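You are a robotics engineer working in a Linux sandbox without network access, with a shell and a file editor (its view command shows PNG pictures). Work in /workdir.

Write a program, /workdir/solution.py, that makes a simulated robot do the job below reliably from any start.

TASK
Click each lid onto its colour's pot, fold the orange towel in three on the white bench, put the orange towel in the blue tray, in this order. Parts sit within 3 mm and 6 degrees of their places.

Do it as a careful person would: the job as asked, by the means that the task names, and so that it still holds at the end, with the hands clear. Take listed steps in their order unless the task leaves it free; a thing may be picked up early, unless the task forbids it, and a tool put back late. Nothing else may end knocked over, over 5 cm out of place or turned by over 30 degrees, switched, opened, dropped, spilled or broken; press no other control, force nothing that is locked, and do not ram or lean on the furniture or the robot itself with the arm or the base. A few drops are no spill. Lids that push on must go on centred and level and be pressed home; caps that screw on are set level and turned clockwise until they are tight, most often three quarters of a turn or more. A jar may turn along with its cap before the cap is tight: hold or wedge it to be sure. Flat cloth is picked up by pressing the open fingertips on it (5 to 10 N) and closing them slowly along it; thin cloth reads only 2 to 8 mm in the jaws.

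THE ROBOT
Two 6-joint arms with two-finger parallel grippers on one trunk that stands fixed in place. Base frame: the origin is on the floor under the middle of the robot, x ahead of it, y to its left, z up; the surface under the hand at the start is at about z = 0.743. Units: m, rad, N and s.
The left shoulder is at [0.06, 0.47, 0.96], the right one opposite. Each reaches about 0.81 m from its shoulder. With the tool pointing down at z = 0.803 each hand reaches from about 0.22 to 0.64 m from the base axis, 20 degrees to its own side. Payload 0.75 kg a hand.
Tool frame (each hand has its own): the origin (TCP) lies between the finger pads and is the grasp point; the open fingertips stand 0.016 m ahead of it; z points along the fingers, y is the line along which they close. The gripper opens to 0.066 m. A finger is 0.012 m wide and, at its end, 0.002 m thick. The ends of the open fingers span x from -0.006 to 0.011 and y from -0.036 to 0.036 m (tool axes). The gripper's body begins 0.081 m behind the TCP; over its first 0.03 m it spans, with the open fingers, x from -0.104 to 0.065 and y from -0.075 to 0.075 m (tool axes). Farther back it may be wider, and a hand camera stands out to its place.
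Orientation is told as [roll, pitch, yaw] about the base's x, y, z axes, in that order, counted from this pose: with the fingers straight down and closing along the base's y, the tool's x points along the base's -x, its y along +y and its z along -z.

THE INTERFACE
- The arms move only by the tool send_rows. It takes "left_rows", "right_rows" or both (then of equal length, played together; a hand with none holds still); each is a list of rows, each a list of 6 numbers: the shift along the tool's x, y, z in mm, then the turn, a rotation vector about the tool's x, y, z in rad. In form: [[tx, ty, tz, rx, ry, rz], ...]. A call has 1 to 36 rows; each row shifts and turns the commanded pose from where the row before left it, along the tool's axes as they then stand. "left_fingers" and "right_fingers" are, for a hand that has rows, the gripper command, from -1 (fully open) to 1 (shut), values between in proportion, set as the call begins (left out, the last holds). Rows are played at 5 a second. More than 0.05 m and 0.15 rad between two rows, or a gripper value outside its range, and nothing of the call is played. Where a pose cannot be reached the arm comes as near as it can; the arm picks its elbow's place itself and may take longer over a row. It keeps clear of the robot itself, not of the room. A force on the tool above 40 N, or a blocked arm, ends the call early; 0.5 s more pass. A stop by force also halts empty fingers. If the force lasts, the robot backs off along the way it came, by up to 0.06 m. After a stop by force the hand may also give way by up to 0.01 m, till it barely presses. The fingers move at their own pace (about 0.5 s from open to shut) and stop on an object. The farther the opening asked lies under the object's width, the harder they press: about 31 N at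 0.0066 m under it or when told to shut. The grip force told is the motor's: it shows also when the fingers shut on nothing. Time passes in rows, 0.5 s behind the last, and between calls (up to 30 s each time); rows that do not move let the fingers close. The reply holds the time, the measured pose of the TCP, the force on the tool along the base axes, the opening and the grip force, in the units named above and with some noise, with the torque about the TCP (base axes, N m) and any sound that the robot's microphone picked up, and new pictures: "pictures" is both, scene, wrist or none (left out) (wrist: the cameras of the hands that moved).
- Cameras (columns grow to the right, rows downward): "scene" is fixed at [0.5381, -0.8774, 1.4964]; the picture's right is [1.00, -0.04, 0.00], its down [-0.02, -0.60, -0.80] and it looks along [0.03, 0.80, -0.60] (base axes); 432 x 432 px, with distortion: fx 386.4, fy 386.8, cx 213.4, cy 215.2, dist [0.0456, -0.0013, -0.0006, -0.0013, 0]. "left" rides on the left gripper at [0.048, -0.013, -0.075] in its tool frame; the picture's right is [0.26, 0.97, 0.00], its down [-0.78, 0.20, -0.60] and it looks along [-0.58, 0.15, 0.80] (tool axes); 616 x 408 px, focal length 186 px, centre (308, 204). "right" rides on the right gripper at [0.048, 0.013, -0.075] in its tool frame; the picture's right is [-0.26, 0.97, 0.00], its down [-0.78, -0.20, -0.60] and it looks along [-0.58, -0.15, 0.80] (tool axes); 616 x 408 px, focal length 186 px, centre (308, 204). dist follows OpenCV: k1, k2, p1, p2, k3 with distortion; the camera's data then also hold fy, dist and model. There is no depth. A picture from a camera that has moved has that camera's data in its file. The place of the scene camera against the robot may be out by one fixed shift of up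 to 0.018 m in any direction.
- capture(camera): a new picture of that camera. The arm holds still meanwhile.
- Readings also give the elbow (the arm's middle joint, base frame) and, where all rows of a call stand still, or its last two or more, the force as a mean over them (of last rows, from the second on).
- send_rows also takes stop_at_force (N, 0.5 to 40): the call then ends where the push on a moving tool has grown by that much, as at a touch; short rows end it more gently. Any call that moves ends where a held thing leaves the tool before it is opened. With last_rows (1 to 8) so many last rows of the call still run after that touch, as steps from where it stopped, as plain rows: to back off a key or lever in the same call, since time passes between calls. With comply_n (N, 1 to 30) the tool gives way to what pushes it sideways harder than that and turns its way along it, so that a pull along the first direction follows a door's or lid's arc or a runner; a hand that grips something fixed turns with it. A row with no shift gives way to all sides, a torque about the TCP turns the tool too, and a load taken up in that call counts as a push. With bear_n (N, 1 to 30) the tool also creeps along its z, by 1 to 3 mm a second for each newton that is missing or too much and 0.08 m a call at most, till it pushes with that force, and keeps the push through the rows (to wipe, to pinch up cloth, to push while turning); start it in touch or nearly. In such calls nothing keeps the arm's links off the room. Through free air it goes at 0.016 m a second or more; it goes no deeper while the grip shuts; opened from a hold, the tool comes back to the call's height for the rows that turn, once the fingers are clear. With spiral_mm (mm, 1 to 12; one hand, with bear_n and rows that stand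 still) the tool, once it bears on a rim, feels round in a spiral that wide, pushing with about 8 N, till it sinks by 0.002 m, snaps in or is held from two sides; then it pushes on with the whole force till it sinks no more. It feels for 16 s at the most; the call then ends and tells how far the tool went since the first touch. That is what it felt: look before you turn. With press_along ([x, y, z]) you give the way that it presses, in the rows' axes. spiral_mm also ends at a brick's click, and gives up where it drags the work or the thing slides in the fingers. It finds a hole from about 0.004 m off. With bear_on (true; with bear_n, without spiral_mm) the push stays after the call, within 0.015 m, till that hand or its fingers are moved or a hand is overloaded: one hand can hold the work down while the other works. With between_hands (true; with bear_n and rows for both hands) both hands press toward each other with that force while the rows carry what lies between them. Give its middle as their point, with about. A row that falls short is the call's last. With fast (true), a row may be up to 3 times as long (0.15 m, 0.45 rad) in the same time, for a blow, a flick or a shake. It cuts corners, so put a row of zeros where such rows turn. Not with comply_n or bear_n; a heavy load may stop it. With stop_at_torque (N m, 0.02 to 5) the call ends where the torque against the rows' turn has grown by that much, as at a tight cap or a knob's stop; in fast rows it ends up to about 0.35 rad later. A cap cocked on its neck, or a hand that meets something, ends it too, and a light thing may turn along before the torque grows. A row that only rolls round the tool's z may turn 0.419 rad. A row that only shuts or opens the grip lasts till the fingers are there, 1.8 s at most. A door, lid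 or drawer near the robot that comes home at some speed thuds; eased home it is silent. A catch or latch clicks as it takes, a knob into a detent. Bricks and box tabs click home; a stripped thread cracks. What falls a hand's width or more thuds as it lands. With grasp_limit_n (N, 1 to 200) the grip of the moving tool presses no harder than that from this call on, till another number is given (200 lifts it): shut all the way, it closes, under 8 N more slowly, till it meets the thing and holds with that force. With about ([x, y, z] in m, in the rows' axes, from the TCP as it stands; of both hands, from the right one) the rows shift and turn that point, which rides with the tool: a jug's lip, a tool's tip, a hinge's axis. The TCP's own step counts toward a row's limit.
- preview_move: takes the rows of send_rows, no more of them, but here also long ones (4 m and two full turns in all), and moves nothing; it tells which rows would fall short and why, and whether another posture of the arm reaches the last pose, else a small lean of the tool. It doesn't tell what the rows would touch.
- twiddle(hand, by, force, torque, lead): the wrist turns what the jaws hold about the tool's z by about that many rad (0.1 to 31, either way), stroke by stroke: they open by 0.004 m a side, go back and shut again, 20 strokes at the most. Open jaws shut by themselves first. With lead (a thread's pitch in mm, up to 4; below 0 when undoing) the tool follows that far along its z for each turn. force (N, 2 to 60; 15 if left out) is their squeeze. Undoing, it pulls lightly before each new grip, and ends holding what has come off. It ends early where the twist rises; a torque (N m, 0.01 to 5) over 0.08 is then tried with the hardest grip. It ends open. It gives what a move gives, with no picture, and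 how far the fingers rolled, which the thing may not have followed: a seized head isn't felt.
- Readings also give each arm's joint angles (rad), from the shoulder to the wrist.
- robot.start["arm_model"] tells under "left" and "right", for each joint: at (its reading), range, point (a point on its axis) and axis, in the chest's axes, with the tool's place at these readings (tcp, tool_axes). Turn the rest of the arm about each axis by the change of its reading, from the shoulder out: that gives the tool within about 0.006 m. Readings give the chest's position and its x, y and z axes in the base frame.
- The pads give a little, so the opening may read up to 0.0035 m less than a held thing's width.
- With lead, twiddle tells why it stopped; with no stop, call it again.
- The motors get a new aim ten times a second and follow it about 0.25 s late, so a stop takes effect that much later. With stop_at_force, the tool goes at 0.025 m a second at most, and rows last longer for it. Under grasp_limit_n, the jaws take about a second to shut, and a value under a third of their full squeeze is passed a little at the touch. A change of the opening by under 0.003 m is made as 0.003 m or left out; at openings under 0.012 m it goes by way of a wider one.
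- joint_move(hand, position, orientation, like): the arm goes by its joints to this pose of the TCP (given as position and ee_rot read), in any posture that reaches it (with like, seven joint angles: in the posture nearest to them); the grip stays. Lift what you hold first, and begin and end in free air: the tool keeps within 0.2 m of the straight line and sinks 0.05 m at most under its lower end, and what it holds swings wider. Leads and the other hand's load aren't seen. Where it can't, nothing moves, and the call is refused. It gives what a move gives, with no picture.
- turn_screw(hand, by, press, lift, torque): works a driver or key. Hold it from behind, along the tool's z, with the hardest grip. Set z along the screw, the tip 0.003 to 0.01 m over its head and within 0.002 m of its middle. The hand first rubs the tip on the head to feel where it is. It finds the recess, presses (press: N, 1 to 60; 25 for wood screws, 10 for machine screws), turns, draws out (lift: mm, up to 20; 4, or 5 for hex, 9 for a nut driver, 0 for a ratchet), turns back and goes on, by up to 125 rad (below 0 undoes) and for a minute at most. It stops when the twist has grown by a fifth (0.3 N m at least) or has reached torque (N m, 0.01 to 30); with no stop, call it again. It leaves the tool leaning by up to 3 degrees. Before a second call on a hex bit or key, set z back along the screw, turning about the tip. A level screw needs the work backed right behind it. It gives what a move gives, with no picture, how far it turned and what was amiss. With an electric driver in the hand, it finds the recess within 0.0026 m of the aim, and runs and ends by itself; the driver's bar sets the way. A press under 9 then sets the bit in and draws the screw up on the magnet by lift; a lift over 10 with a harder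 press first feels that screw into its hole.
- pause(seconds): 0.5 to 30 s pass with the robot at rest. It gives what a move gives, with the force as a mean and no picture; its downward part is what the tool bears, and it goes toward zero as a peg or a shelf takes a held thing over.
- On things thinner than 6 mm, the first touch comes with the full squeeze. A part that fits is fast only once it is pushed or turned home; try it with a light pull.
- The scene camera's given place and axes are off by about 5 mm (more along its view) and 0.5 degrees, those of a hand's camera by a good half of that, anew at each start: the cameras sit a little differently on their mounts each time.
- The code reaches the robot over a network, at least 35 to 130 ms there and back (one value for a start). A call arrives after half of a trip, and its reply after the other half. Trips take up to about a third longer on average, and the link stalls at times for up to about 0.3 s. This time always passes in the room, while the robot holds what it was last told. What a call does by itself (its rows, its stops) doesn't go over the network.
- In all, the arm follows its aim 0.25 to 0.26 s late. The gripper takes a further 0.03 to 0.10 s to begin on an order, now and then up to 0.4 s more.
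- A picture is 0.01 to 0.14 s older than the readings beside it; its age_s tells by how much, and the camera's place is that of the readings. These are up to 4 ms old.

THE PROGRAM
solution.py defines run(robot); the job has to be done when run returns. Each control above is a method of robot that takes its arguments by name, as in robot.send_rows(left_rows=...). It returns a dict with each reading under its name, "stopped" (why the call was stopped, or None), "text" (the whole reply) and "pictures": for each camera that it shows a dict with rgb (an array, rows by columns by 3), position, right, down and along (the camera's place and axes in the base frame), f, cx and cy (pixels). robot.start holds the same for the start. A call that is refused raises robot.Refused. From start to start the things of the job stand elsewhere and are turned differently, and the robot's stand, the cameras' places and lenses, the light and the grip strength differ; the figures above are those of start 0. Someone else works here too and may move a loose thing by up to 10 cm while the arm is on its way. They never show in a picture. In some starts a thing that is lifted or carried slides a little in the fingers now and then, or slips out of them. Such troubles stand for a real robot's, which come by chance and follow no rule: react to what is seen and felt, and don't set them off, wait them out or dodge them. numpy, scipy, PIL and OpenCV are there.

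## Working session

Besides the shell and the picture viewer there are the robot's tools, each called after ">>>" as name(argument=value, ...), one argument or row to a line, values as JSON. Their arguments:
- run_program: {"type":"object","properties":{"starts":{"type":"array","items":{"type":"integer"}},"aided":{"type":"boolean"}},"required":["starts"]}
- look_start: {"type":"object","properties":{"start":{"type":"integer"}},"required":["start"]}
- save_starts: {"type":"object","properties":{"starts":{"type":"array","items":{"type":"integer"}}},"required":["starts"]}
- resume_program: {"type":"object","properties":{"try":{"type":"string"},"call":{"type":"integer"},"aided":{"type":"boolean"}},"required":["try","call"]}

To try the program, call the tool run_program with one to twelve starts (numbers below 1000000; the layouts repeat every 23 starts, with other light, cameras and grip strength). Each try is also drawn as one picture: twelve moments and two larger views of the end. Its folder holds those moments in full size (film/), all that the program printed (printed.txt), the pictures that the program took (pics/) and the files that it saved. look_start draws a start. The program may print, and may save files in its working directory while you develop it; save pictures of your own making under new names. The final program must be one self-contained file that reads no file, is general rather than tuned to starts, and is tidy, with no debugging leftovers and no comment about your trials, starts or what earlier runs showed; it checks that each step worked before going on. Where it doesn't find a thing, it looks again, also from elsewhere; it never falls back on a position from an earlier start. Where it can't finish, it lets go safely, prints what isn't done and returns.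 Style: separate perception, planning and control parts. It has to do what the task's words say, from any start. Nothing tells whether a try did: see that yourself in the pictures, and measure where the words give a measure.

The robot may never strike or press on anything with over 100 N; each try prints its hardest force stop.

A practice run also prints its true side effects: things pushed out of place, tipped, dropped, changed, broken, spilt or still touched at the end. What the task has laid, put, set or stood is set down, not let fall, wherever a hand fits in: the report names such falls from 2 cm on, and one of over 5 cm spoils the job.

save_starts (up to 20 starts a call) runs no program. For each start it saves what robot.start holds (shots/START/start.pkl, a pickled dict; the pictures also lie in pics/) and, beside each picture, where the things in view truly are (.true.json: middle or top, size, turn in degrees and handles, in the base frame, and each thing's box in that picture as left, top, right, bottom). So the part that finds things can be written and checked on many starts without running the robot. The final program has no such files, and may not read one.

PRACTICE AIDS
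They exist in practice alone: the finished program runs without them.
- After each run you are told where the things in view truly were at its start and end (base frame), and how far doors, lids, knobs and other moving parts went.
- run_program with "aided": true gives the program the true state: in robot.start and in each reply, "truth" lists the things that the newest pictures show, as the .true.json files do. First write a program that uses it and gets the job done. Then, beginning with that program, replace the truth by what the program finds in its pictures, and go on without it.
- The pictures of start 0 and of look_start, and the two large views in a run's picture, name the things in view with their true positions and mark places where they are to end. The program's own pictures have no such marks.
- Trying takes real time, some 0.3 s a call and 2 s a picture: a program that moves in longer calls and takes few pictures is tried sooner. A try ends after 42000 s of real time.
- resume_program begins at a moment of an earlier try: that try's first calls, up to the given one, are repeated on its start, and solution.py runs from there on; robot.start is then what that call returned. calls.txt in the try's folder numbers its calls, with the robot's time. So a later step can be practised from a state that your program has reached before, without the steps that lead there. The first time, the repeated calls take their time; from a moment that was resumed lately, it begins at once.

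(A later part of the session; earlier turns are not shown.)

```bash
cd /workdir && cat src/57_cloth_planning.py src/60_control.py
```

```text
# ======================================================================================
# Planning: moves with pinched cloth
# ======================================================================================

RELEASE_HEIGHT, SWEEP, OVERHANG = 0.013, 0.07, 0.035
STOW_INSET, STOW_WIDTH, STOW_SWEEP, STOPS_TO_TRAY = 0.02, 0.06, 0.04, 5
SAGS = ((0.1, 0.043), (0.16, 0.088), (0.22, 0.148), (0.3, 0.22))


@dataclass
class Pull:
    """One hand's part in a move: where it pinches, along which heading its jaws close, and where it goes.

    Each row of `way` holds x, y, the height above the bench and how far the hand has turned. The jaws open
    for the last two rows, which stroke the pinched edge out flat and take the hand away.
    """
    point: np.ndarray
    line: float
    way: list
    width: float
    neat: bool = True
    at_hem: bool = False


@dataclass
class ClothMove:
    """For each hand that takes part, its pull and its poses from the pinch on."""
    pulls: dict
    paths: dict

    @property
    def width(self):
        return max(pull.width for pull in self.pulls.values())

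    def following(self, before, after):
        """The same move toward a thing that has gone from one pose to another."""
        return ClothMove(self.pulls, {arm: [after.carry(before.relative(pose)) for pose in poses]
                                      for arm, poses in self.paths.items()})


def stop(place, height, turned=0.0):
    return [*place, height, turned]


def release_way(place, height, sweep, turned=0.0):
    return [stop(place, height, turned), stop(place + sweep, height, turned), stop(place + sweep, height + 0.08, turned)]


def least_leaning(survey, kinematics, poses, opening):
    """Of poses that lean more and more, the first without strain, else the least strained; with its strain."""
    options = []
    for tool in poses:
        options.append((strain(survey, kinematics, tool) + 200 * max(0.004 - finger_clearance(survey, tool, opening), 0), tool))
        if options[-1][0] == 0:
            break
    return cheapest(options)


def pinch_options(survey, kinematics, pull):
    """The best poses for a pinch: for each, its cost, its heading and the tilts allowed from there on."""
    start, pinches = at_height(pull.point, survey.bench_z), []
    for yaw, least_tilt in itertools.product(pull.line + np.radians(np.arange(0, 360, 15)), (0, 12, 24)):
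        tilts = np.radians(np.arange(least_tilt, 81, 6))
        cost, tool = least_leaning(survey, kinematics, (tool_pose(start, yaw, tilt) for tilt in tilts[tilts < 0.75]), pull.width)
        tips = tool.place(FINGERTIP + np.outer([-0.5, 0.5], [0, pull.width, 0]))
        cost += 200 * max(outside(survey.pose("bench"), BENCH_HALF, tips).max() + 0.002, 0)
        cost += (3.0 if pull.neat else 0.6) * wrap(yaw - pull.line - np.pi / 2, np.pi) ** 2 + 0.6 * (1 + tool.axes[2, 2])
        pinches.append((cost + 0.05 * abs(wrap(yaw - heading(start - kinematics.shoulder))), yaw, tilts, tool))
    return sorted(pinches, key=lambda pinch: pinch[0])[:20]


def pull_options(survey, kinematics, pull):
    """The ways in which one arm can make a pull: for each, its cost, its poses and the room that it takes."""
    options = []
    for cost, yaw, tilts, tool in pinch_options(survey, kinematics, pull):
        poses, worst, lean = [tool], 0.0, np.arccos(min(-tool.axes[2, 2], 1))
        for x, y, height, turned in pull.way:
            tip = np.array([x, y, survey.bench_z + height])
            outward = heading(tip - kinematics.shoulder)
            unchanged = [tool_pose(tip, yaw + turned, lean)] * pull.neat
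            tools = (tool_pose(tip, outward, tilt, yaw + turned - outward) for tilt in tilts)
            burden, tool = least_leaning(survey, kinematics, itertools.chain(unchanged, tools), FULL_OPENING)
            unwinds = np.abs(kinematics.inverse(*tool) - kinematics.inverse(*poses[-1])).max() > np.pi
            worst = max(worst, 0.5 * burden + 20 * unwinds)
            poses.append(tool)
        twist = np.mean([abs(pose.axes[2, 0] - poses[0].axes[2, 0]) for pose in poses[-7:-2]])
        cost += 2.5 * max(twist - 0.12, 0) * pull.neat
        passed = [a.toward(b, share) for a, b in zip(poses, poses[1:]) for share in (0, 0.33, 0.67)]
        options.append((cost + worst, poses, np.array([arm_balls(kinematics, pose) for pose in passed])))
    return options


def arm_balls(kinematics, tool):
    """Balls that fill the forearm and the hand: for each, its centre and its radius."""
    elbow, wrist = kinematics.frames(kinematics.inverse(*tool))[1][2:4]
    return np.r_[np.c_[np.linspace(elbow, wrist, 8), np.full(8, 0.04)], np.c_[tool.place(HAND_BALLS[:, :3]), HAND_BALLS[:, 3]]]


def crowding(one, other):
    """Zero where the balls of two arms keep clear of each other all along their paths; more the nearer they come."""
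    one, other = one[:, :, None], other[:, None]
    return 100 * max(0.02 - np.min(np.linalg.norm((one - other)[..., :3], axis=-1) - (one + other)[..., 3]), 0)


def plan_pulls(survey, pulls):
    """The cost and the move for one arm's pull, or for the pulls that both make together."""
    plans = []
    for options in itertools.product(*[pull_options(survey, arm.kinematics, pull) for arm, pull in pulls.items()]):
        costs, paths, balls = zip(*options)
        move = ClothMove(pulls, dict(zip(pulls, paths)))
        plans.append((sum(costs) + (crowding(*balls) if len(balls) == 2 else 0), move))
    return cheapest(plans)


def room(survey, places):
    """How far places on the bench are from its edges, and how far from tray and block."""
    points = np.insert(places, 2, survey.bench_z, axis=-1)
    gaps = [outside(survey.pose(name), half, points) for name, half, _ in OBSTACLES if name in survey]
    return -outside(survey.pose("bench"), BENCH_HALF, points), np.min(gaps, axis=0)


def plan_site(survey, shoulders, length, width):
    """A rectangle on the bench for the towel: back from the edge, clear of tray and block, near both shoulders."""
    bench = survey.pose("bench")
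    edge = rectangle(np.array([length / 2 + 0.02, width / 2]), 10, 0)[0]
    options = []
    for margin, aside in itertools.product(np.arange(0.05, 0.11, 0.01), np.arange(-0.4, 0.4, 0.005)):
        site = Sheet(bench.place([margin + length / 2 - BENCH_HALF[0], aside, 0])[:2], bench.axes[:2, 0], length, width)
        gap = room(survey, site.point(*edge.T[:2]))[1].min()
        reaches = [np.linalg.norm(site.corners(1) - shoulder, axis=1).min() for shoulder in shoulders]
        cost = sum(max(reach - 0.5, 0) ** 2 + 6 * max(reach - 0.7, 0) for reach in reaches) + 1.5 * abs(margin - 0.07)
        options.append((cost + 0.3 * max(0.08 - gap, 0) + 2 * max(0.055 - gap, 0) + 30 * max(0.02 - gap, 0), site))
    return cheapest(options)[1]


def plan_tray_shift(survey, shoulders):
    """How far the tray has to go sideways, within the bench, for the right arm to reach the site beside it."""
    site = plan_site(survey, shoulders, TOWEL_LENGTH * 2 / 3, TOWEL_WIDTH)
    if distance(site.corners(1)[0], shoulders[0]) < 0.68:
        return 0.0
    walls = survey.pose("bench").local(survey.pose("tray").place(rectangle(TRAY_HALF, 2, 0)[0]))
    free = BENCH_HALF[1] + walls[:, 1].min() - 0.005
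    return -free if free > 0.04 else 0.0


def plan_shift(survey, shoulders, towel, points):
    """How far to slide the towel so that it lies free, with two of its points within easy reach, one of each arm."""
    shifts = np.stack(np.meshgrid(*[np.arange(-0.6, 0.6, 0.01)] * 2), -1).reshape(-1, 1, 2)
    cost = np.min([np.sum(np.maximum(np.linalg.norm(points[::sense] + shifts - shoulders, axis=-1) - 0.57, 0) ** 2, 1)
                   for sense in (1, -1)], axis=0)
    for places, wanted in ((points, 0.06), (towel.centre, 0.13)):
        cost += 2 * np.maximum(wanted - np.min(room(survey, places + shifts), axis=(0, 2)), 0)
    return shifts[np.argmin(cost + 0.02 * np.linalg.norm(shifts[:, 0], axis=1)), 0]


def laying_pulls(hold, site, run_up, sense, sag, fold):
    """Lifts the towel till it hangs and draws it onto the site; with `fold`, the last third is then laid back.

    The run-up begins beyond the bench's edge, which wipes the trailing hem out flat. `sense` tells which of the
    hold's points goes to the site's right. `sag` is the height at which the hands stop drawing, with the length of
    cloth that the curve down from there takes up.
    """
    points, lines = hold.points[::sense], hold.inward[::sense]
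    facing = across(points[1] - points[0]) if len(points) == 2 else lines[0]
    turned, farthest = wrap(heading(-site.along) - heading(facing)), hold.drop - sag[1]
    profile = [(-run_up, min(hold.drop + 0.06, 0.48)), (-run_up, hold.drop - 0.015), (farthest, sag[0])]
    if fold:
        profile += [(site.length - 0.013, 0.1), (site.length - 0.06, 0.06)]
        end, height, sweep = TOWEL_LENGTH * 4 / 3 - hold.drop - 0.002, RELEASE_HEIGHT, -SWEEP
    else:
        end, height, sweep = farthest + 0.01, 0.2 * sag[0], 0.0
    pulls = []
    for point, line, aside in zip(points, lines, np.array([-0.5, 0.5]) * hold.span):
        foot = site.point(-site.length / 2, aside)
        way = [stop(point, 0.09), stop((point + foot) / 2, 0.9 * hold.drop, turned / 2)]
        way += [stop(foot + ahead * site.along, up, turned) for ahead, up in profile]
        way += release_way(foot + end * site.along, height, sweep * site.along, turned)
        pulls.append(Pull(point, heading(line), way, PINCH_WIDTH, neat=hold.clean, at_hem=hold.clean))
    return pulls


def folding_pulls(towel, sheet):
    """Carries the free hem over onto the first crease, in an arc low enough not to drag the rest along."""
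    pulls = []
    for aside in np.array([-1, 1]) * (sheet.width / 2 - CORNER_INSET):
        hem, crease = towel.crossings(sheet, aside)
        point, end = hem + PINCH_INSET * sheet.along, crease - (PINCH_INSET + PINCH_WIDTH - 0.018) * sheet.along
        radius = distance(point, end) / 2
        way = [stop(point + share * (end - point), rise * radius) for share, rise in ((0.1, 0.45), (0.5, 0.88), (0.85, 0.55))]
        way += release_way(end, RELEASE_HEIGHT, SWEEP * sheet.along)
        pulls.append(Pull(point, heading(sheet.along), way, PINCH_WIDTH, at_hem=True))
    return pulls


def shifting_pull(point, end, height):
    """Takes a point of the cloth to another place at the given height, and the rest of it along."""
    forward = unit(end - point)
    way = [stop(point, height), stop(end - 0.5 * height * forward, height)] + release_way(end, 0.025, 0.0)
    return Pull(point, heading(forward), way, PINCH_WIDTH, neat=False)


def stowing_pull(sheet, end, tray, sense):
    """Peels the folded towel up by one open end, turns it as it hangs and lays it along the tray."""
    inward, forward = -end * across(sheet.along), sense * tray.axes[:2, 0]
    point, hanging = sheet.point(0, end * (sheet.width / 2 - STOW_INSET)), TOWEL_WIDTH - STOW_INSET - STOW_WIDTH / 2
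    turned = wrap(heading(-forward) - heading(inward))
    foot, aloft = tray.position[:2] - TOWEL_WIDTH / 2 * forward, hanging + TRAY_HEIGHT + 0.03
    way = [stop(point + 0.02 * inward, 0.08), stop(point + 0.12 * inward, 0.22), stop(point + 0.16 * inward, aloft),
           stop((point + foot) / 2, aloft, turned / 2), stop(foot, aloft, turned), stop(foot - 0.012 * forward, hanging + 0.005, turned),
           stop(foot + (hanging - 0.035) * forward, 0.07, turned)]
    way += release_way(foot + hanging * forward, TRAY_FLOOR + RELEASE_HEIGHT + 0.002, STOW_SWEEP * forward, turned)
    return Pull(point, heading(inward), way, STOW_WIDTH)


# ======================================================================================
# Control: the two soft arms
# ======================================================================================

LONGEST_ROW = 0.049


class Arm:
    """One arm: its readings, its last goal and command, and what has been learnt about its errors.

    The joints sag and stick, so a command has to lead the goal by an amount that depends on the posture and
    on the way each joint is turning. `errors` tell how the true pose differs from the read one.
    """

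    SAG = np.array([0.0, 0.042, 0.028, 0.06, 0.06, 0.0])
    STICK = np.array([0.003, 0.0, 0.002, 0.002, 0.003, 0.002])
    STICK_UNDER_LOAD = np.array([0.0, 0.03, 0.027, 0.0, 0.0, 0.0])
    STIFFNESS = np.array([200.0, 265.0, 227.0, 25.0, 55.0, 25.0])

    def __init__(self, name, start):
        self.name = name
        self.kinematics = Kinematics(1 if name == "left" else -1, start["arm_model"][name], start["chest position"])
        self.errors = np.zeros(9)
        self.sense = np.zeros(6)
        self.trim = np.zeros(6)
        self.push = np.zeros(3)
        self.asked, self.load = FULL_OPENING, None
        self.read(start)
        self.goal = self.pose
        self.command = Pose(*self.kinematics.forward(self.joints + 0.7 * self.lead(self.joints)))
        self.lens = mounted_picture(Picture(start["pictures"][name]), self.reading, self.opening)

    def read(self, reply):
        axes = Rotation.from_euler("xyz", reply[self.name + "_ee_rot"]).as_matrix() @ FINGERS_DOWN
        self.reading = Pose(np.array(reply[self.name + "_position"]), axes)
        self.wrist_flipped = reply[self.name + "_joint angles"][5] < 0
        self.force = np.array(reply.get(self.name + "_mean force", reply[self.name + "_force"]))
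        self.opening = reply[self.name + "_opening"]

    @property
    def pose(self):
        """Where the tool truly is, as far as the calibration tells."""
        return self.kinematics.true_pose(self.reading, self.errors)

    @property
    def joints(self):
        return self.kinematics.inverse(*self.pose)

    @property
    def tip(self):
        return self.pose.place(FINGERTIP)

    @property
    def holds_lid(self):
        return self.asked < 0.042 < self.opening < 0.056

    @property
    def holds_cloth(self):
        return self.asked < 0.0006 < self.opening

    def recalibrate(self, errors):
        reading = self.kinematics.reading_at(self.kinematics.inverse(*self.goal), self.errors)
        self.goal, self.errors = self.kinematics.true_pose(reading, errors), errors

    def lead(self, joints):
        axes, points, tcp, tool = self.kinematics.frames(joints)
        lever = -np.cross(axes, points[3] + tool @ [0.02, 0, 0.07] - points)[:, 2]
        stick = self.sense * (self.STICK + self.STICK_UNDER_LOAD * np.abs(lever))
        press = np.cross(axes, tcp + tool @ FINGERTIP - points) @ self.push / self.STIFFNESS
        return stick - self.SAG * lever + press + self.trim

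    def row_to(self, goal):
        """The row that takes the command on to where it holds the tool at the next goal."""
        joints = self.kinematics.inverse(*goal)
        self.sense = np.clip(self.sense + wrap(joints - self.kinematics.inverse(*self.goal)) / 0.0008, -1, 1)
        wanted = self.kinematics.reading_at(self.kinematics.within_reach(joints + self.lead(joints)), self.errors)
        command = self.command.toward(wanted, min(1.0, LONGEST_ROW / span(self.command, wanted)))
        step = self.command.relative(command)
        self.goal, self.command = goal, command
        return [float(v) for v in np.r_[1000 * step.position, turn_vector(step.axes)]]

    def resync(self):
        """In free air, after the robot has shifted the command by itself: the command is what holds the arm here."""
        self.goal = self.pose
        self.command = self.kinematics.reading_at(self.joints + self.lead(self.joints), self.errors)

    def learn(self):
        """After a move through free air: a part of what each joint fell short is added to its lead."""
        short = wrap(self.kinematics.within_reach(self.kinematics.inverse(*self.goal)) - self.joints)
        if np.abs(short).max() > 0.04:
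            self.resync()
        else:
            self.trim = np.clip(0.9 * self.trim + 0.45 * np.clip(short, -0.012, 0.012), -0.015, 0.015)
            self.sense = np.clip(self.sense + short * (self.STICK_UNDER_LOAD == 0) / 0.005, -1, 1)


class Rig:
    """Moves the arms along paths, works the fingers and takes calibrated pictures."""

    def __init__(self, robot):
        self.robot = robot
        self.left, self.right = Arm("left", robot.start), Arm("right", robot.start)
        self.arms = (self.left, self.right)
        self.survey = Survey()
        for arm in self.arms:
            self.survey.add_arm(arm.name, arm.kinematics)
        self.scene_white, self.clicks, self.has_moved = None, 0, False

    def other(self, arm):
        return self.right if arm is self.left else self.left

    def nearer(self, place):
        return min(self.arms, key=lambda arm: distance(arm.kinematics.shoulder[:2], place[:2]))

    def move(self, paths, speed=0.19, opening=None, rest=0, free=True, **options):
        """Takes each arm through its poses, all in step and easing in and out. False if it was stopped."""
        goals = timed_goals({arm: [arm.goal] + list(poses) for arm, poses in paths.items()}, speed)
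        if opening is not None:
            for arm in paths:
                options[arm.name + "_fingers"], arm.asked = 1 - 2 * opening / FULL_OPENING, opening
        count = len(next(iter(goals.values())))
        for first in range(0, count + rest, 36):
            steps = np.minimum(np.arange(first, min(first + 36, count + rest)), count - 1)
            rows = {arm.name + "_rows": [arm.row_to(poses[k]) for k in steps] for arm, poses in goals.items()}
            reply = self.robot.send_rows(**rows, **options)
            self.clicks, self.has_moved = self.clicks + reply["text"].count("snap"), True
            for arm in self.arms:
                arm.read(reply)
            if reply["stopped"]:
                for arm in paths:
                    arm.goal, arm.command = arm.pose, arm.reading
                return False
            if "out of reach" in reply["text"]:
                for arm in paths:
                    arm.resync()
                return False
        if free:
            for arm in paths:
                arm.learn()
        return True

    def go(self, arm, *poses, **options):
        return self.move({arm: poses}, **options)

    def settle(self, arm, goal, tolerance=0.001):
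        """Comes down on a pose in free air by ever shorter steps, till the hand is in line with it."""
        sideways = unit(np.cross(UP, goal.position - arm.kinematics.shoulder))
        for height in (0.014, 0.005, 0.002, 0.001, 0.0, 0.0):
            self.go(arm, goal.raised(height))
            if height < 0.003 and abs((arm.pose.position - goal.position) @ sideways) < tolerance:
                break

    def grip(self, arms, opening, rest=1, **options):
        return self.move({arm: [arm.goal] for arm in arms}, opening=opening, rest=rest, free=False, **options)

    def travel(self, goals, height=0.1, **options):
        """Takes hands to their goals by way of a height above the bench that clears all that lies there."""
        floor = self.survey.bench_z + height
        for arm in goals:
            if arm.wrist_flipped:
                self.recover(arm)
        return self.move({arm: swing(arm.kinematics, arm.goal, goal, floor) for arm, goal in goals.items()}, **options)

    def park(self, *arms):
        poses = {arm: parking_pose(self.survey, arm.kinematics) for arm in arms}
        away = {arm: pose for arm, pose in poses.items() if span(arm.goal, pose) > 0.04}
        if away and not self.travel(away):
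            for arm in away:
                self.recover(arm)

    def recover(self, arm):
        """Takes an arm that is stuck, or whose wrist has gone through its straight posture, to its parking place."""
        self.go(arm, arm.pose.raised(max(self.survey.bench_z + 0.18 - arm.tip[2], 0)))
        tool = parking_pose(self.survey, arm.kinematics)
        try:
            arm.read(self.robot.joint_move(
                hand=arm.name, position=tool.position.tolist(), like=np.insert(arm.kinematics.inverse(*tool), 2, 0).tolist(),
                orientation=Rotation.from_matrix(tool.axes @ FINGERS_DOWN).as_euler("xyz").tolist()))
        except self.robot.Refused:
            return
        arm.resync()

    def scene_picture(self):
        picture = Picture(self.robot.capture(camera="scene")["pictures"]["scene"], self.scene_white)
        self.scene_white = picture.white if self.scene_white is None else self.scene_white
        told = Pose(picture.position, picture.axes)
        picture.camera = "scene"
        picture.mounting = lambda error: Pose(told.position + error[:3], turn(error[3:]) @ told.axes)
        self.survey.aim(picture)
        return picture

    def hand_picture(self, arm):
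        picture = Picture(self.robot.capture(camera=arm.name)["pictures"][arm.name], arm.lens.white)
        picture.camera, reading = arm.name, arm.reading
        picture.mounting = lambda errors: arm.kinematics.true_pose(reading, errors).carry(arm.lens)
        self.survey.aim(picture)
        return picture.hiding(finger_mask(picture, arm.pose, arm.opening))

    def sight(self, name, picture, fit):
        """Hands a fit to the survey, and what it teaches about the joints to the arms."""
        if fit:
            self.survey.sight(name, picture, fit, loose=name != "bench")
            for arm in self.arms:
                arm.recalibrate(self.survey[arm.name])
        return fit


def timed_goals(paths, speed):
    """Samples paths with equally many poses at five goals a second, with a gentle start and end."""
    lengths = np.max([[span(a, b) for a, b in zip(poses, poses[1:])] for poses in paths.values()], axis=0)
    marks = np.r_[0, np.cumsum(lengths)]
    for count in itertools.count(1):
        k = np.arange(count)
        steps = np.minimum(np.minimum(0.015 * (k + 1), 0.003 * 2.6 ** np.minimum(k[::-1], 9)), speed / 5)
        if steps.sum() >= marks[-1]:
            break
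    where = np.interp(np.cumsum(steps) / steps.sum() * marks[-1], marks, np.arange(len(marks)))
    legs = np.minimum(where.astype(int), len(lengths) - 1)
    return {arm: [poses[k].toward(poses[k + 1], w - k) for k, w in zip(legs, where)] for arm, poses in paths.items()}
```

```bash
cd /workdir && cat src/65_lookout.py src/70_lids.py
```

```text
# ======================================================================================
# Control: looking about
# ======================================================================================

class Unfinished(Exception):
    """A step of the job can't be done."""


class Lookout:
    """Takes the cameras to where they are needed and keeps the survey up to date."""

    def __init__(self, rig):
        self.rig, self.survey = rig, rig.survey

    def begin(self):
        """Finds the bench and the tray, and by their edges the errors of all three cameras."""
        self.look(doubt=0.05)
        if "bench" in self.survey and abs(self.survey["bench"][2]) > 0.5:
            raise Unfinished("the bench stands too much askew for both arms to work on it")
        self.rig.park(*self.rig.arms)
        for arm in self.rig.arms:
            self.look(arm, doubt=0.07)
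        if "bench" not in self.survey:
            raise Unfinished("the white bench was not found")
        self.find_tray()

    def look(self, arm=None, doubt=0.025):
        picture = self.rig.hand_picture(arm) if arm else self.rig.scene_picture()
        if arm and arm.holds_lid:
            picture = picture.hiding(lid_mask(picture, arm.pose.carry(arm.load), 0.004))
        guess = self.survey.pose("bench") if "bench" in self.survey else spot_bench(picture)
        self.rig.sight("bench", picture, guess and fit_bench(picture, guess, doubt))
        return picture

    def look_at(self, arm, points):
        """Takes a hand to where its camera sees all the points, and looks."""
        self.rig.park(self.rig.other(arm))
        lens = arm.lens.hiding(lid_mask(arm.lens, arm.load, 0.004)) if arm.holds_lid else arm.lens
        self.rig.travel({arm: plan_view(self.survey, arm.kinematics, lens, points)},
                        opening=None if arm.holds_lid else FULL_OPENING)
        return self.look(arm)

    def look_around(self, arm, place, radius):
        return self.look_at(arm, at_height(place, self.survey.bench_z) + circle(radius, 24)[0])

    def pictures(self, arm):
        """Pictures for a search: from the cameras where they are, then from elsewhere with one hand."""
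        for camera in (arm, None, self.rig.other(arm)):
            yield self.look(camera)
        for ahead, aside in ((0.3, -0.3), (0.33, 0.05), (0.6, 0.0), (0.58, -0.3), (0.4, 0.25)):
            yield self.look_around(arm, arm.kinematics.shoulder + [ahead, aside * arm.kinematics.side, 0], 0.15)
        yield self.look()

    def find_tray(self):
        for picture in self.pictures(self.rig.right):
            if self.sight_tray(picture) and self.sight_tray(self.look_into_tray()):
                return
        raise Unfinished("the blue tray was not found")

    def check_tray(self):
        """The tray's pose by a fresh look from near by."""
        if not self.sight_tray(self.look_into_tray()):
            self.find_tray()
        return self.survey.pose("tray")

    def look_into_tray(self):
        return self.look_at(self.rig.right, self.survey.pose("tray").place(rectangle(TRAY_HALF + 0.02, 6, 0)[0]))

    def sight_tray(self, picture):
        guess = spot_tray(picture, self.survey.bench_z)
        return self.rig.sight("tray", picture, guess and fit_tray(picture, guess, 0.03))

    def find_towel(self, height):
        """The whole towel, seen from near by; its edges lie at about this height."""
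        self.rig.park(*self.rig.arms)
        overview = self.look()
        self.sight_tray(overview)
        for picture in itertools.chain([overview], *map(self.pictures, self.rig.arms)):
            towel = see_towel(picture, self.survey.pose("bench"), height)
            for margin in (0.03, 0.05, 0.08):
                if towel and not (towel.whole and margin > 0.03):
                    picture = self.look_at(self.rig.nearer(towel.centre), towel.surround(margin))
                    towel = see_towel(picture, self.survey.pose("bench"), height)
            if towel:
                return towel
        raise Unfinished("the orange towel was not found")


# ======================================================================================
# Control: the lids
# ======================================================================================

class LidJob:
    """Clicks each lid onto the pot of its colour.

    A lid fits more closely than the arm can aim. So it is hooked on: tipped with its near side low, slid
    forward till that side meets the pot, which centres it, and then levelled and pushed down.
    """

    GRIP_HEIGHT, SQUEEZE, TIPPED, EASY_REACH = 0.0045, 0.036, 0.2, 0.675
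    HOOK = ((-0.007, 0.011, TIPPED), (-0.007, -0.0015, TIPPED), (0.0015, -0.003, 0.15), (0.0015, -0.005, 0.0),
            (0.0, -0.009, 0.0))

    def __init__(self, lookout):
        self.lookout, self.rig, self.survey, self.arm = lookout, lookout.rig, lookout.survey, lookout.rig.left
        self.pots, self.places = {}, {}
        self.on, self.clicked = set(), set()
        self.tilt, self.drawn = 0.0, np.zeros(3)

    def run(self):
        self.find_block()
        for _ in range(4):
            for name in self.waiting():
                if np.linalg.norm(self.reach_to(name)) > self.EASY_REACH and name not in self.on:
                    self.draw_block_near(name)
                self.cap(name)
            self.find_block()
            if not self.waiting():
                break
        self.push_block_back()
        if self.waiting():
            raise Unfinished("these lids are not clicked on: " + ", ".join(self.waiting()))

    def reach_to(self, name):
        return at_height(self.rim(name) - self.arm.kinematics.shoulder, 0)

    def waiting(self):
        """The colours that are still to be done, the nearest pot first."""
        return sorted(set(LID_COLOURS) - self.clicked, key=lambda name: np.linalg.norm(self.reach_to(name)))

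    def draw_block_near(self, name):
        """Takes an open pot and slides the block by it till the farthest pot is within easy reach."""
        arm, reach = self.arm, self.reach_to(self.waiting()[-1])
        shift = unit(reach) * (self.EASY_REACH - 0.02) - reach
        tool = self.hover(name, plan_tilt(self.survey, arm.kinematics, [self.rim(name), self.rim(name) + shift]),
                          opening=FULL_OPENING)
        block = self.track_block(self.lookout.look(arm))
        if not block:
            return self.find_block()
        tool = tool.shifted(self.rim(name, block) - tool.place([0.006, 0, 0.001]))
        self.rig.settle(arm, tool.raised(0.02), 0.002)
        self.rig.go(arm, tool, free=False)
        self.rig.grip([arm], 0.0)
        self.rig.go(arm, tool.shifted(shift), speed=0.06, free=False)
        self.release()
        self.find_block()
        self.drawn = self.drawn + at_height(self.survey.pose("block").position - block.position, 0)

    def push_block_back(self):
        """Pushes the block back to where it stood, with the half-open fingers against its middle pot."""
        arm = self.arm
        for _ in range(3):
            if np.linalg.norm(self.drawn) < 0.025:
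                return
            block, way = self.survey.pose("block"), -unit(self.drawn)
            middle = block.position + UP * 0.035
            first, last = plan_push(self.survey, arm.kinematics, [middle - 0.03 * way, middle - 0.025 * way - self.drawn])
            self.rig.travel({arm: first.raised(0.05)}, opening=0.028)
            self.rig.settle(arm, first.raised(0.025), 0.002)
            self.rig.go(arm, first, last, speed=0.05, free=False)
            self.rig.go(arm, arm.pose.shifted(-0.004 * way), arm.pose.shifted(0.04 * UP - 0.015 * way))
            self.find_block()
            self.drawn = self.drawn + at_height(self.survey.pose("block").position - block.position, 0)

    def release(self):
        self.rig.go(self.arm, self.arm.pose, free=False)
        self.rig.grip([self.arm], FULL_OPENING)
        self.rig.go(self.arm, self.arm.goal.raised(0.04))

    def cap(self, name):
        self.rig.clicks = 0
        try:
            if self.lift_off(name) or self.pick(name):
                self.put_on(name)
        finally:
            if self.arm.holds_lid:
                self.put_back(name)
        for _ in range(2):
            if name in self.on and not self.rig.clicks:
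                self.press(name)
        if name in self.on and self.rig.clicks:
            self.clicked.add(name)

    def rim(self, name, block=None):
        return (block or self.survey.pose("block")).place(at_height(POT_SPOTS[self.pots[name]], POT_HEIGHT))

    def spot(self, picture, name, block):
        return spot_lid(picture, name, self.survey.pose("bench"), self.survey.pose("tray"), block)

    def note_lids(self, picture):
        """Remembers where the picture shows loose lids."""
        block = self.survey.pose("block") if "block" in self.survey else spot_block(picture, self.survey.bench_z)
        places = {name: self.spot(picture, name, block) for name in set(LID_COLOURS) - self.on}
        self.places.update({name: place for name, place in places.items() if place is not None})

    def find_block(self):
        for picture in self.lookout.pictures(self.arm):
            self.note_lids(picture)
            guess = spot_block(picture, self.survey.bench_z)
            if guess and self.identify_block(self.lookout.look_around(self.arm, guess.position, 0.11)):
                return
        raise Unfinished("the pots were not found")

    def identify_block(self, picture):
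        guess = spot_block(picture, self.survey.bench_z)
        pots = guess and assign_pots(picture, guess)
        fit = pots and fit_block(picture, guess, 0.012, {pots[name]: name for name in self.on})
        if fit:
            self.pots = pots
            self.rig.sight("block", picture, fit)
            self.on -= {name for name in self.on if shows_rim(picture, fit, pots[name])}
            self.clicked &= self.on
        return bool(fit)

    def track_block(self, picture):
        """The block in a close picture, if it still stands about where it stood."""
        lids = {self.pots[name]: name for name in self.on}
        fits = [fit_block(picture, self.survey.pose("block").shifted(shift), 0.006, lids, LEVEL)
                for shift in [np.zeros(3), *circle(0.006, 6)[0]]]
        return self.rig.sight("block", picture, cheapest((-fit.support.sum(), fit) for fit in fits if fit)[1])

    def find_lid(self, name):
        if name not in self.places:
            for picture in self.lookout.pictures(self.arm):
                self.note_lids(picture)
                if name in self.places:
                    break
        return self.places.pop(name, None)

    def pick(self, name):
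        arm = self.arm
        for attempt in (0, 0, 0, 1, 2, 3):
            place = self.find_lid(name)
            if place is None:
                return False
            self.tilt = plan_tilt(self.survey, arm.kinematics, [place, self.rim(name)], self.TIPPED)
            tool = easiest_yaw(self.survey, arm.kinematics, place, abs(self.tilt - 0.2 * attempt))[1]
            self.rig.travel({arm: tool.shifted(0.04 * UP - 0.025 * tool.axes[:, 2])}, opening=FULL_OPENING)
            picture = self.lookout.look(arm)
            seen = self.spot(picture, name, self.survey.pose("block"))
            lid = seen is not None and fit_lid(picture, name, Pose(seen, np.eye(3)), 0.01)
            if seen is not None:
                self.places[name] = seen
            if lid and distance(seen, place) < 0.035 and self.grasp(name, lid, picture, LEVEL):
                return True
        return False

    def lift_off(self, name):
        """Takes up again a lid that lies on its pot without having clicked."""
        if name not in self.on:
            return False
        self.tilt = plan_tilt(self.survey, self.arm.kinematics, [self.rim(name)], self.TIPPED)
        self.hover(name, self.tilt, opening=FULL_OPENING)
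        picture = self.lookout.look(self.arm)
        guess = Pose(self.rim(name, self.track_block(picture)) - UP * 0.006, np.eye(3))
        lid = fit_lid(picture, name, guess, 0.012, PERCHED)
        self.on.discard(name)
        return bool(lid) and distance(lid.position, guess.position) < 0.02 and self.grasp(name, lid, picture, PERCHED)

    def grasp(self, name, lid, picture, spread):
        """Takes a lid, unless a last look from just above it shows that it has moved."""
        arm = self.arm
        tool = easiest_yaw(self.survey, arm.kinematics, lid.position + UP * self.GRIP_HEIGHT, self.tilt,
                           hindrance=lambda option: 0.6 * clutter_under_fingers(picture, option))[1]
        self.rig.travel({arm: tool.raised(0.045)}, 0.05)
        self.rig.settle(arm, tool.raised(0.014), 0.002)
        again = fit_lid(self.rig.hand_picture(arm), name, lid, 0.008, spread)
        if again and distance(again.position, lid.position) < 0.007:
            self.rig.go(arm, tool, free=False)
            self.rig.grip([arm], self.SQUEEZE)
            arm.load = tool.relative(Pose(lid.position, level_axes(tool)))
        if not arm.holds_lid:
            self.rig.grip([arm], FULL_OPENING)
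            self.rig.go(arm, tool.raised(0.05))
        return arm.holds_lid

    def hover(self, name, tilt, **options):
        """Goes to where the camera sees a pot's mouth clear of the fingers; gives the pose for working on it."""
        tool = easiest_yaw(self.survey, self.arm.kinematics, self.rim(name), tilt, self.TIPPED)[1]
        axes = tool.axes @ turn_y(-self.TIPPED)
        self.rig.travel({self.arm: Pose(tool.position + axes @ [-0.042, 0, -0.05], axes)}, 0.075, **options)
        return tool

    def put_back(self, name):
        tip = self.places[name] + UP * (self.GRIP_HEIGHT + 0.002)
        tool = easiest_yaw(self.survey, self.arm.kinematics, tip, self.tilt)[1]
        self.rig.travel({self.arm: tool}, 0.085, free=False)
        self.rig.grip([self.arm], FULL_OPENING)

    def put_on(self, name):
        arm = self.arm
        for _ in range(4):
            self.hover(name, self.tilt)
            if not arm.holds_lid:
                return False
            picture = self.rig.hand_picture(arm)
            lid = fit_lid(picture, name, arm.pose.carry(arm.load), 0.007, IN_HAND)
            if not lid or lid.axes[2, 2] < np.cos(2.2 * self.TIPPED):
                return False
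            grasp = lid.relative(arm.pose)
            block = self.track_block(picture.hiding(lid_mask(picture, lid, 0.002)))
            if not block:
                self.find_block()
            elif self.hook(name, Pose(self.rim(name, block), level_axes(arm.pose)), grasp):
                return True
        return False

    def hook(self, name, rim, grasp):
        """Sets the held lid over the rim and lets go of it; False, still holding it, if it doesn't go on."""
        arm = self.arm
        path = [rim.carry(Pose(np.array([ahead, 0, up]), turn_y(-tipped))).carry(grasp) for ahead, up, tipped in self.HOOK]
        self.rig.settle(arm, path[0])
        self.rig.go(arm, path[1].raised(-0.001), free=False)
        lag = 0.002 + np.clip(arm.pose.position[2] - path[1].position[2], 0, 0.004)
        self.rig.go(arm, *[pose.raised(-lag) for pose in path[1:]], speed=0.04, free=False)
        if not self.rig.clicks:
            self.rig.go(arm, arm.pose.raised(path[-1].position[2] - arm.pose.position[2] - 0.01), free=False)
        if not (self.rig.clicks or arm.holds_lid and arm.pose.position[2] < path[-1].position[2] + 0.0055):
            return False
        self.on.add(name)
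        self.release()
        return True

    def press(self, name):
        """Presses on the lid's middle with the shut fingertips, ever harder, till it clicks."""
        arm = self.arm
        tool = self.hover(name, plan_tilt(self.survey, arm.kinematics, [self.rim(name)]), opening=0.02)
        block = self.track_block(self.lookout.look(arm))
        if not block:
            return self.find_block()
        top = self.rim(name, block) + UP * (SEATED_LID_TOP - POT_HEIGHT)
        tool = tool.shifted(top - tool.place(FINGERTIP))
        self.rig.settle(arm, tool.raised(0.012), 0.002)
        self.rig.go(arm, tool, free=False)
        for force in (14, 22, 28, 33, 37, 40):
            if self.rig.clicks or np.linalg.norm(arm.force) > 35:
                break
            arm.push = -UP * force
            self.rig.go(arm, tool.raised(arm.pose.position[2] - tool.position[2] - 0.0005), free=False, rest=1)
        arm.push = np.zeros(3)
        self.rig.go(arm, tool.raised(0.04))
```

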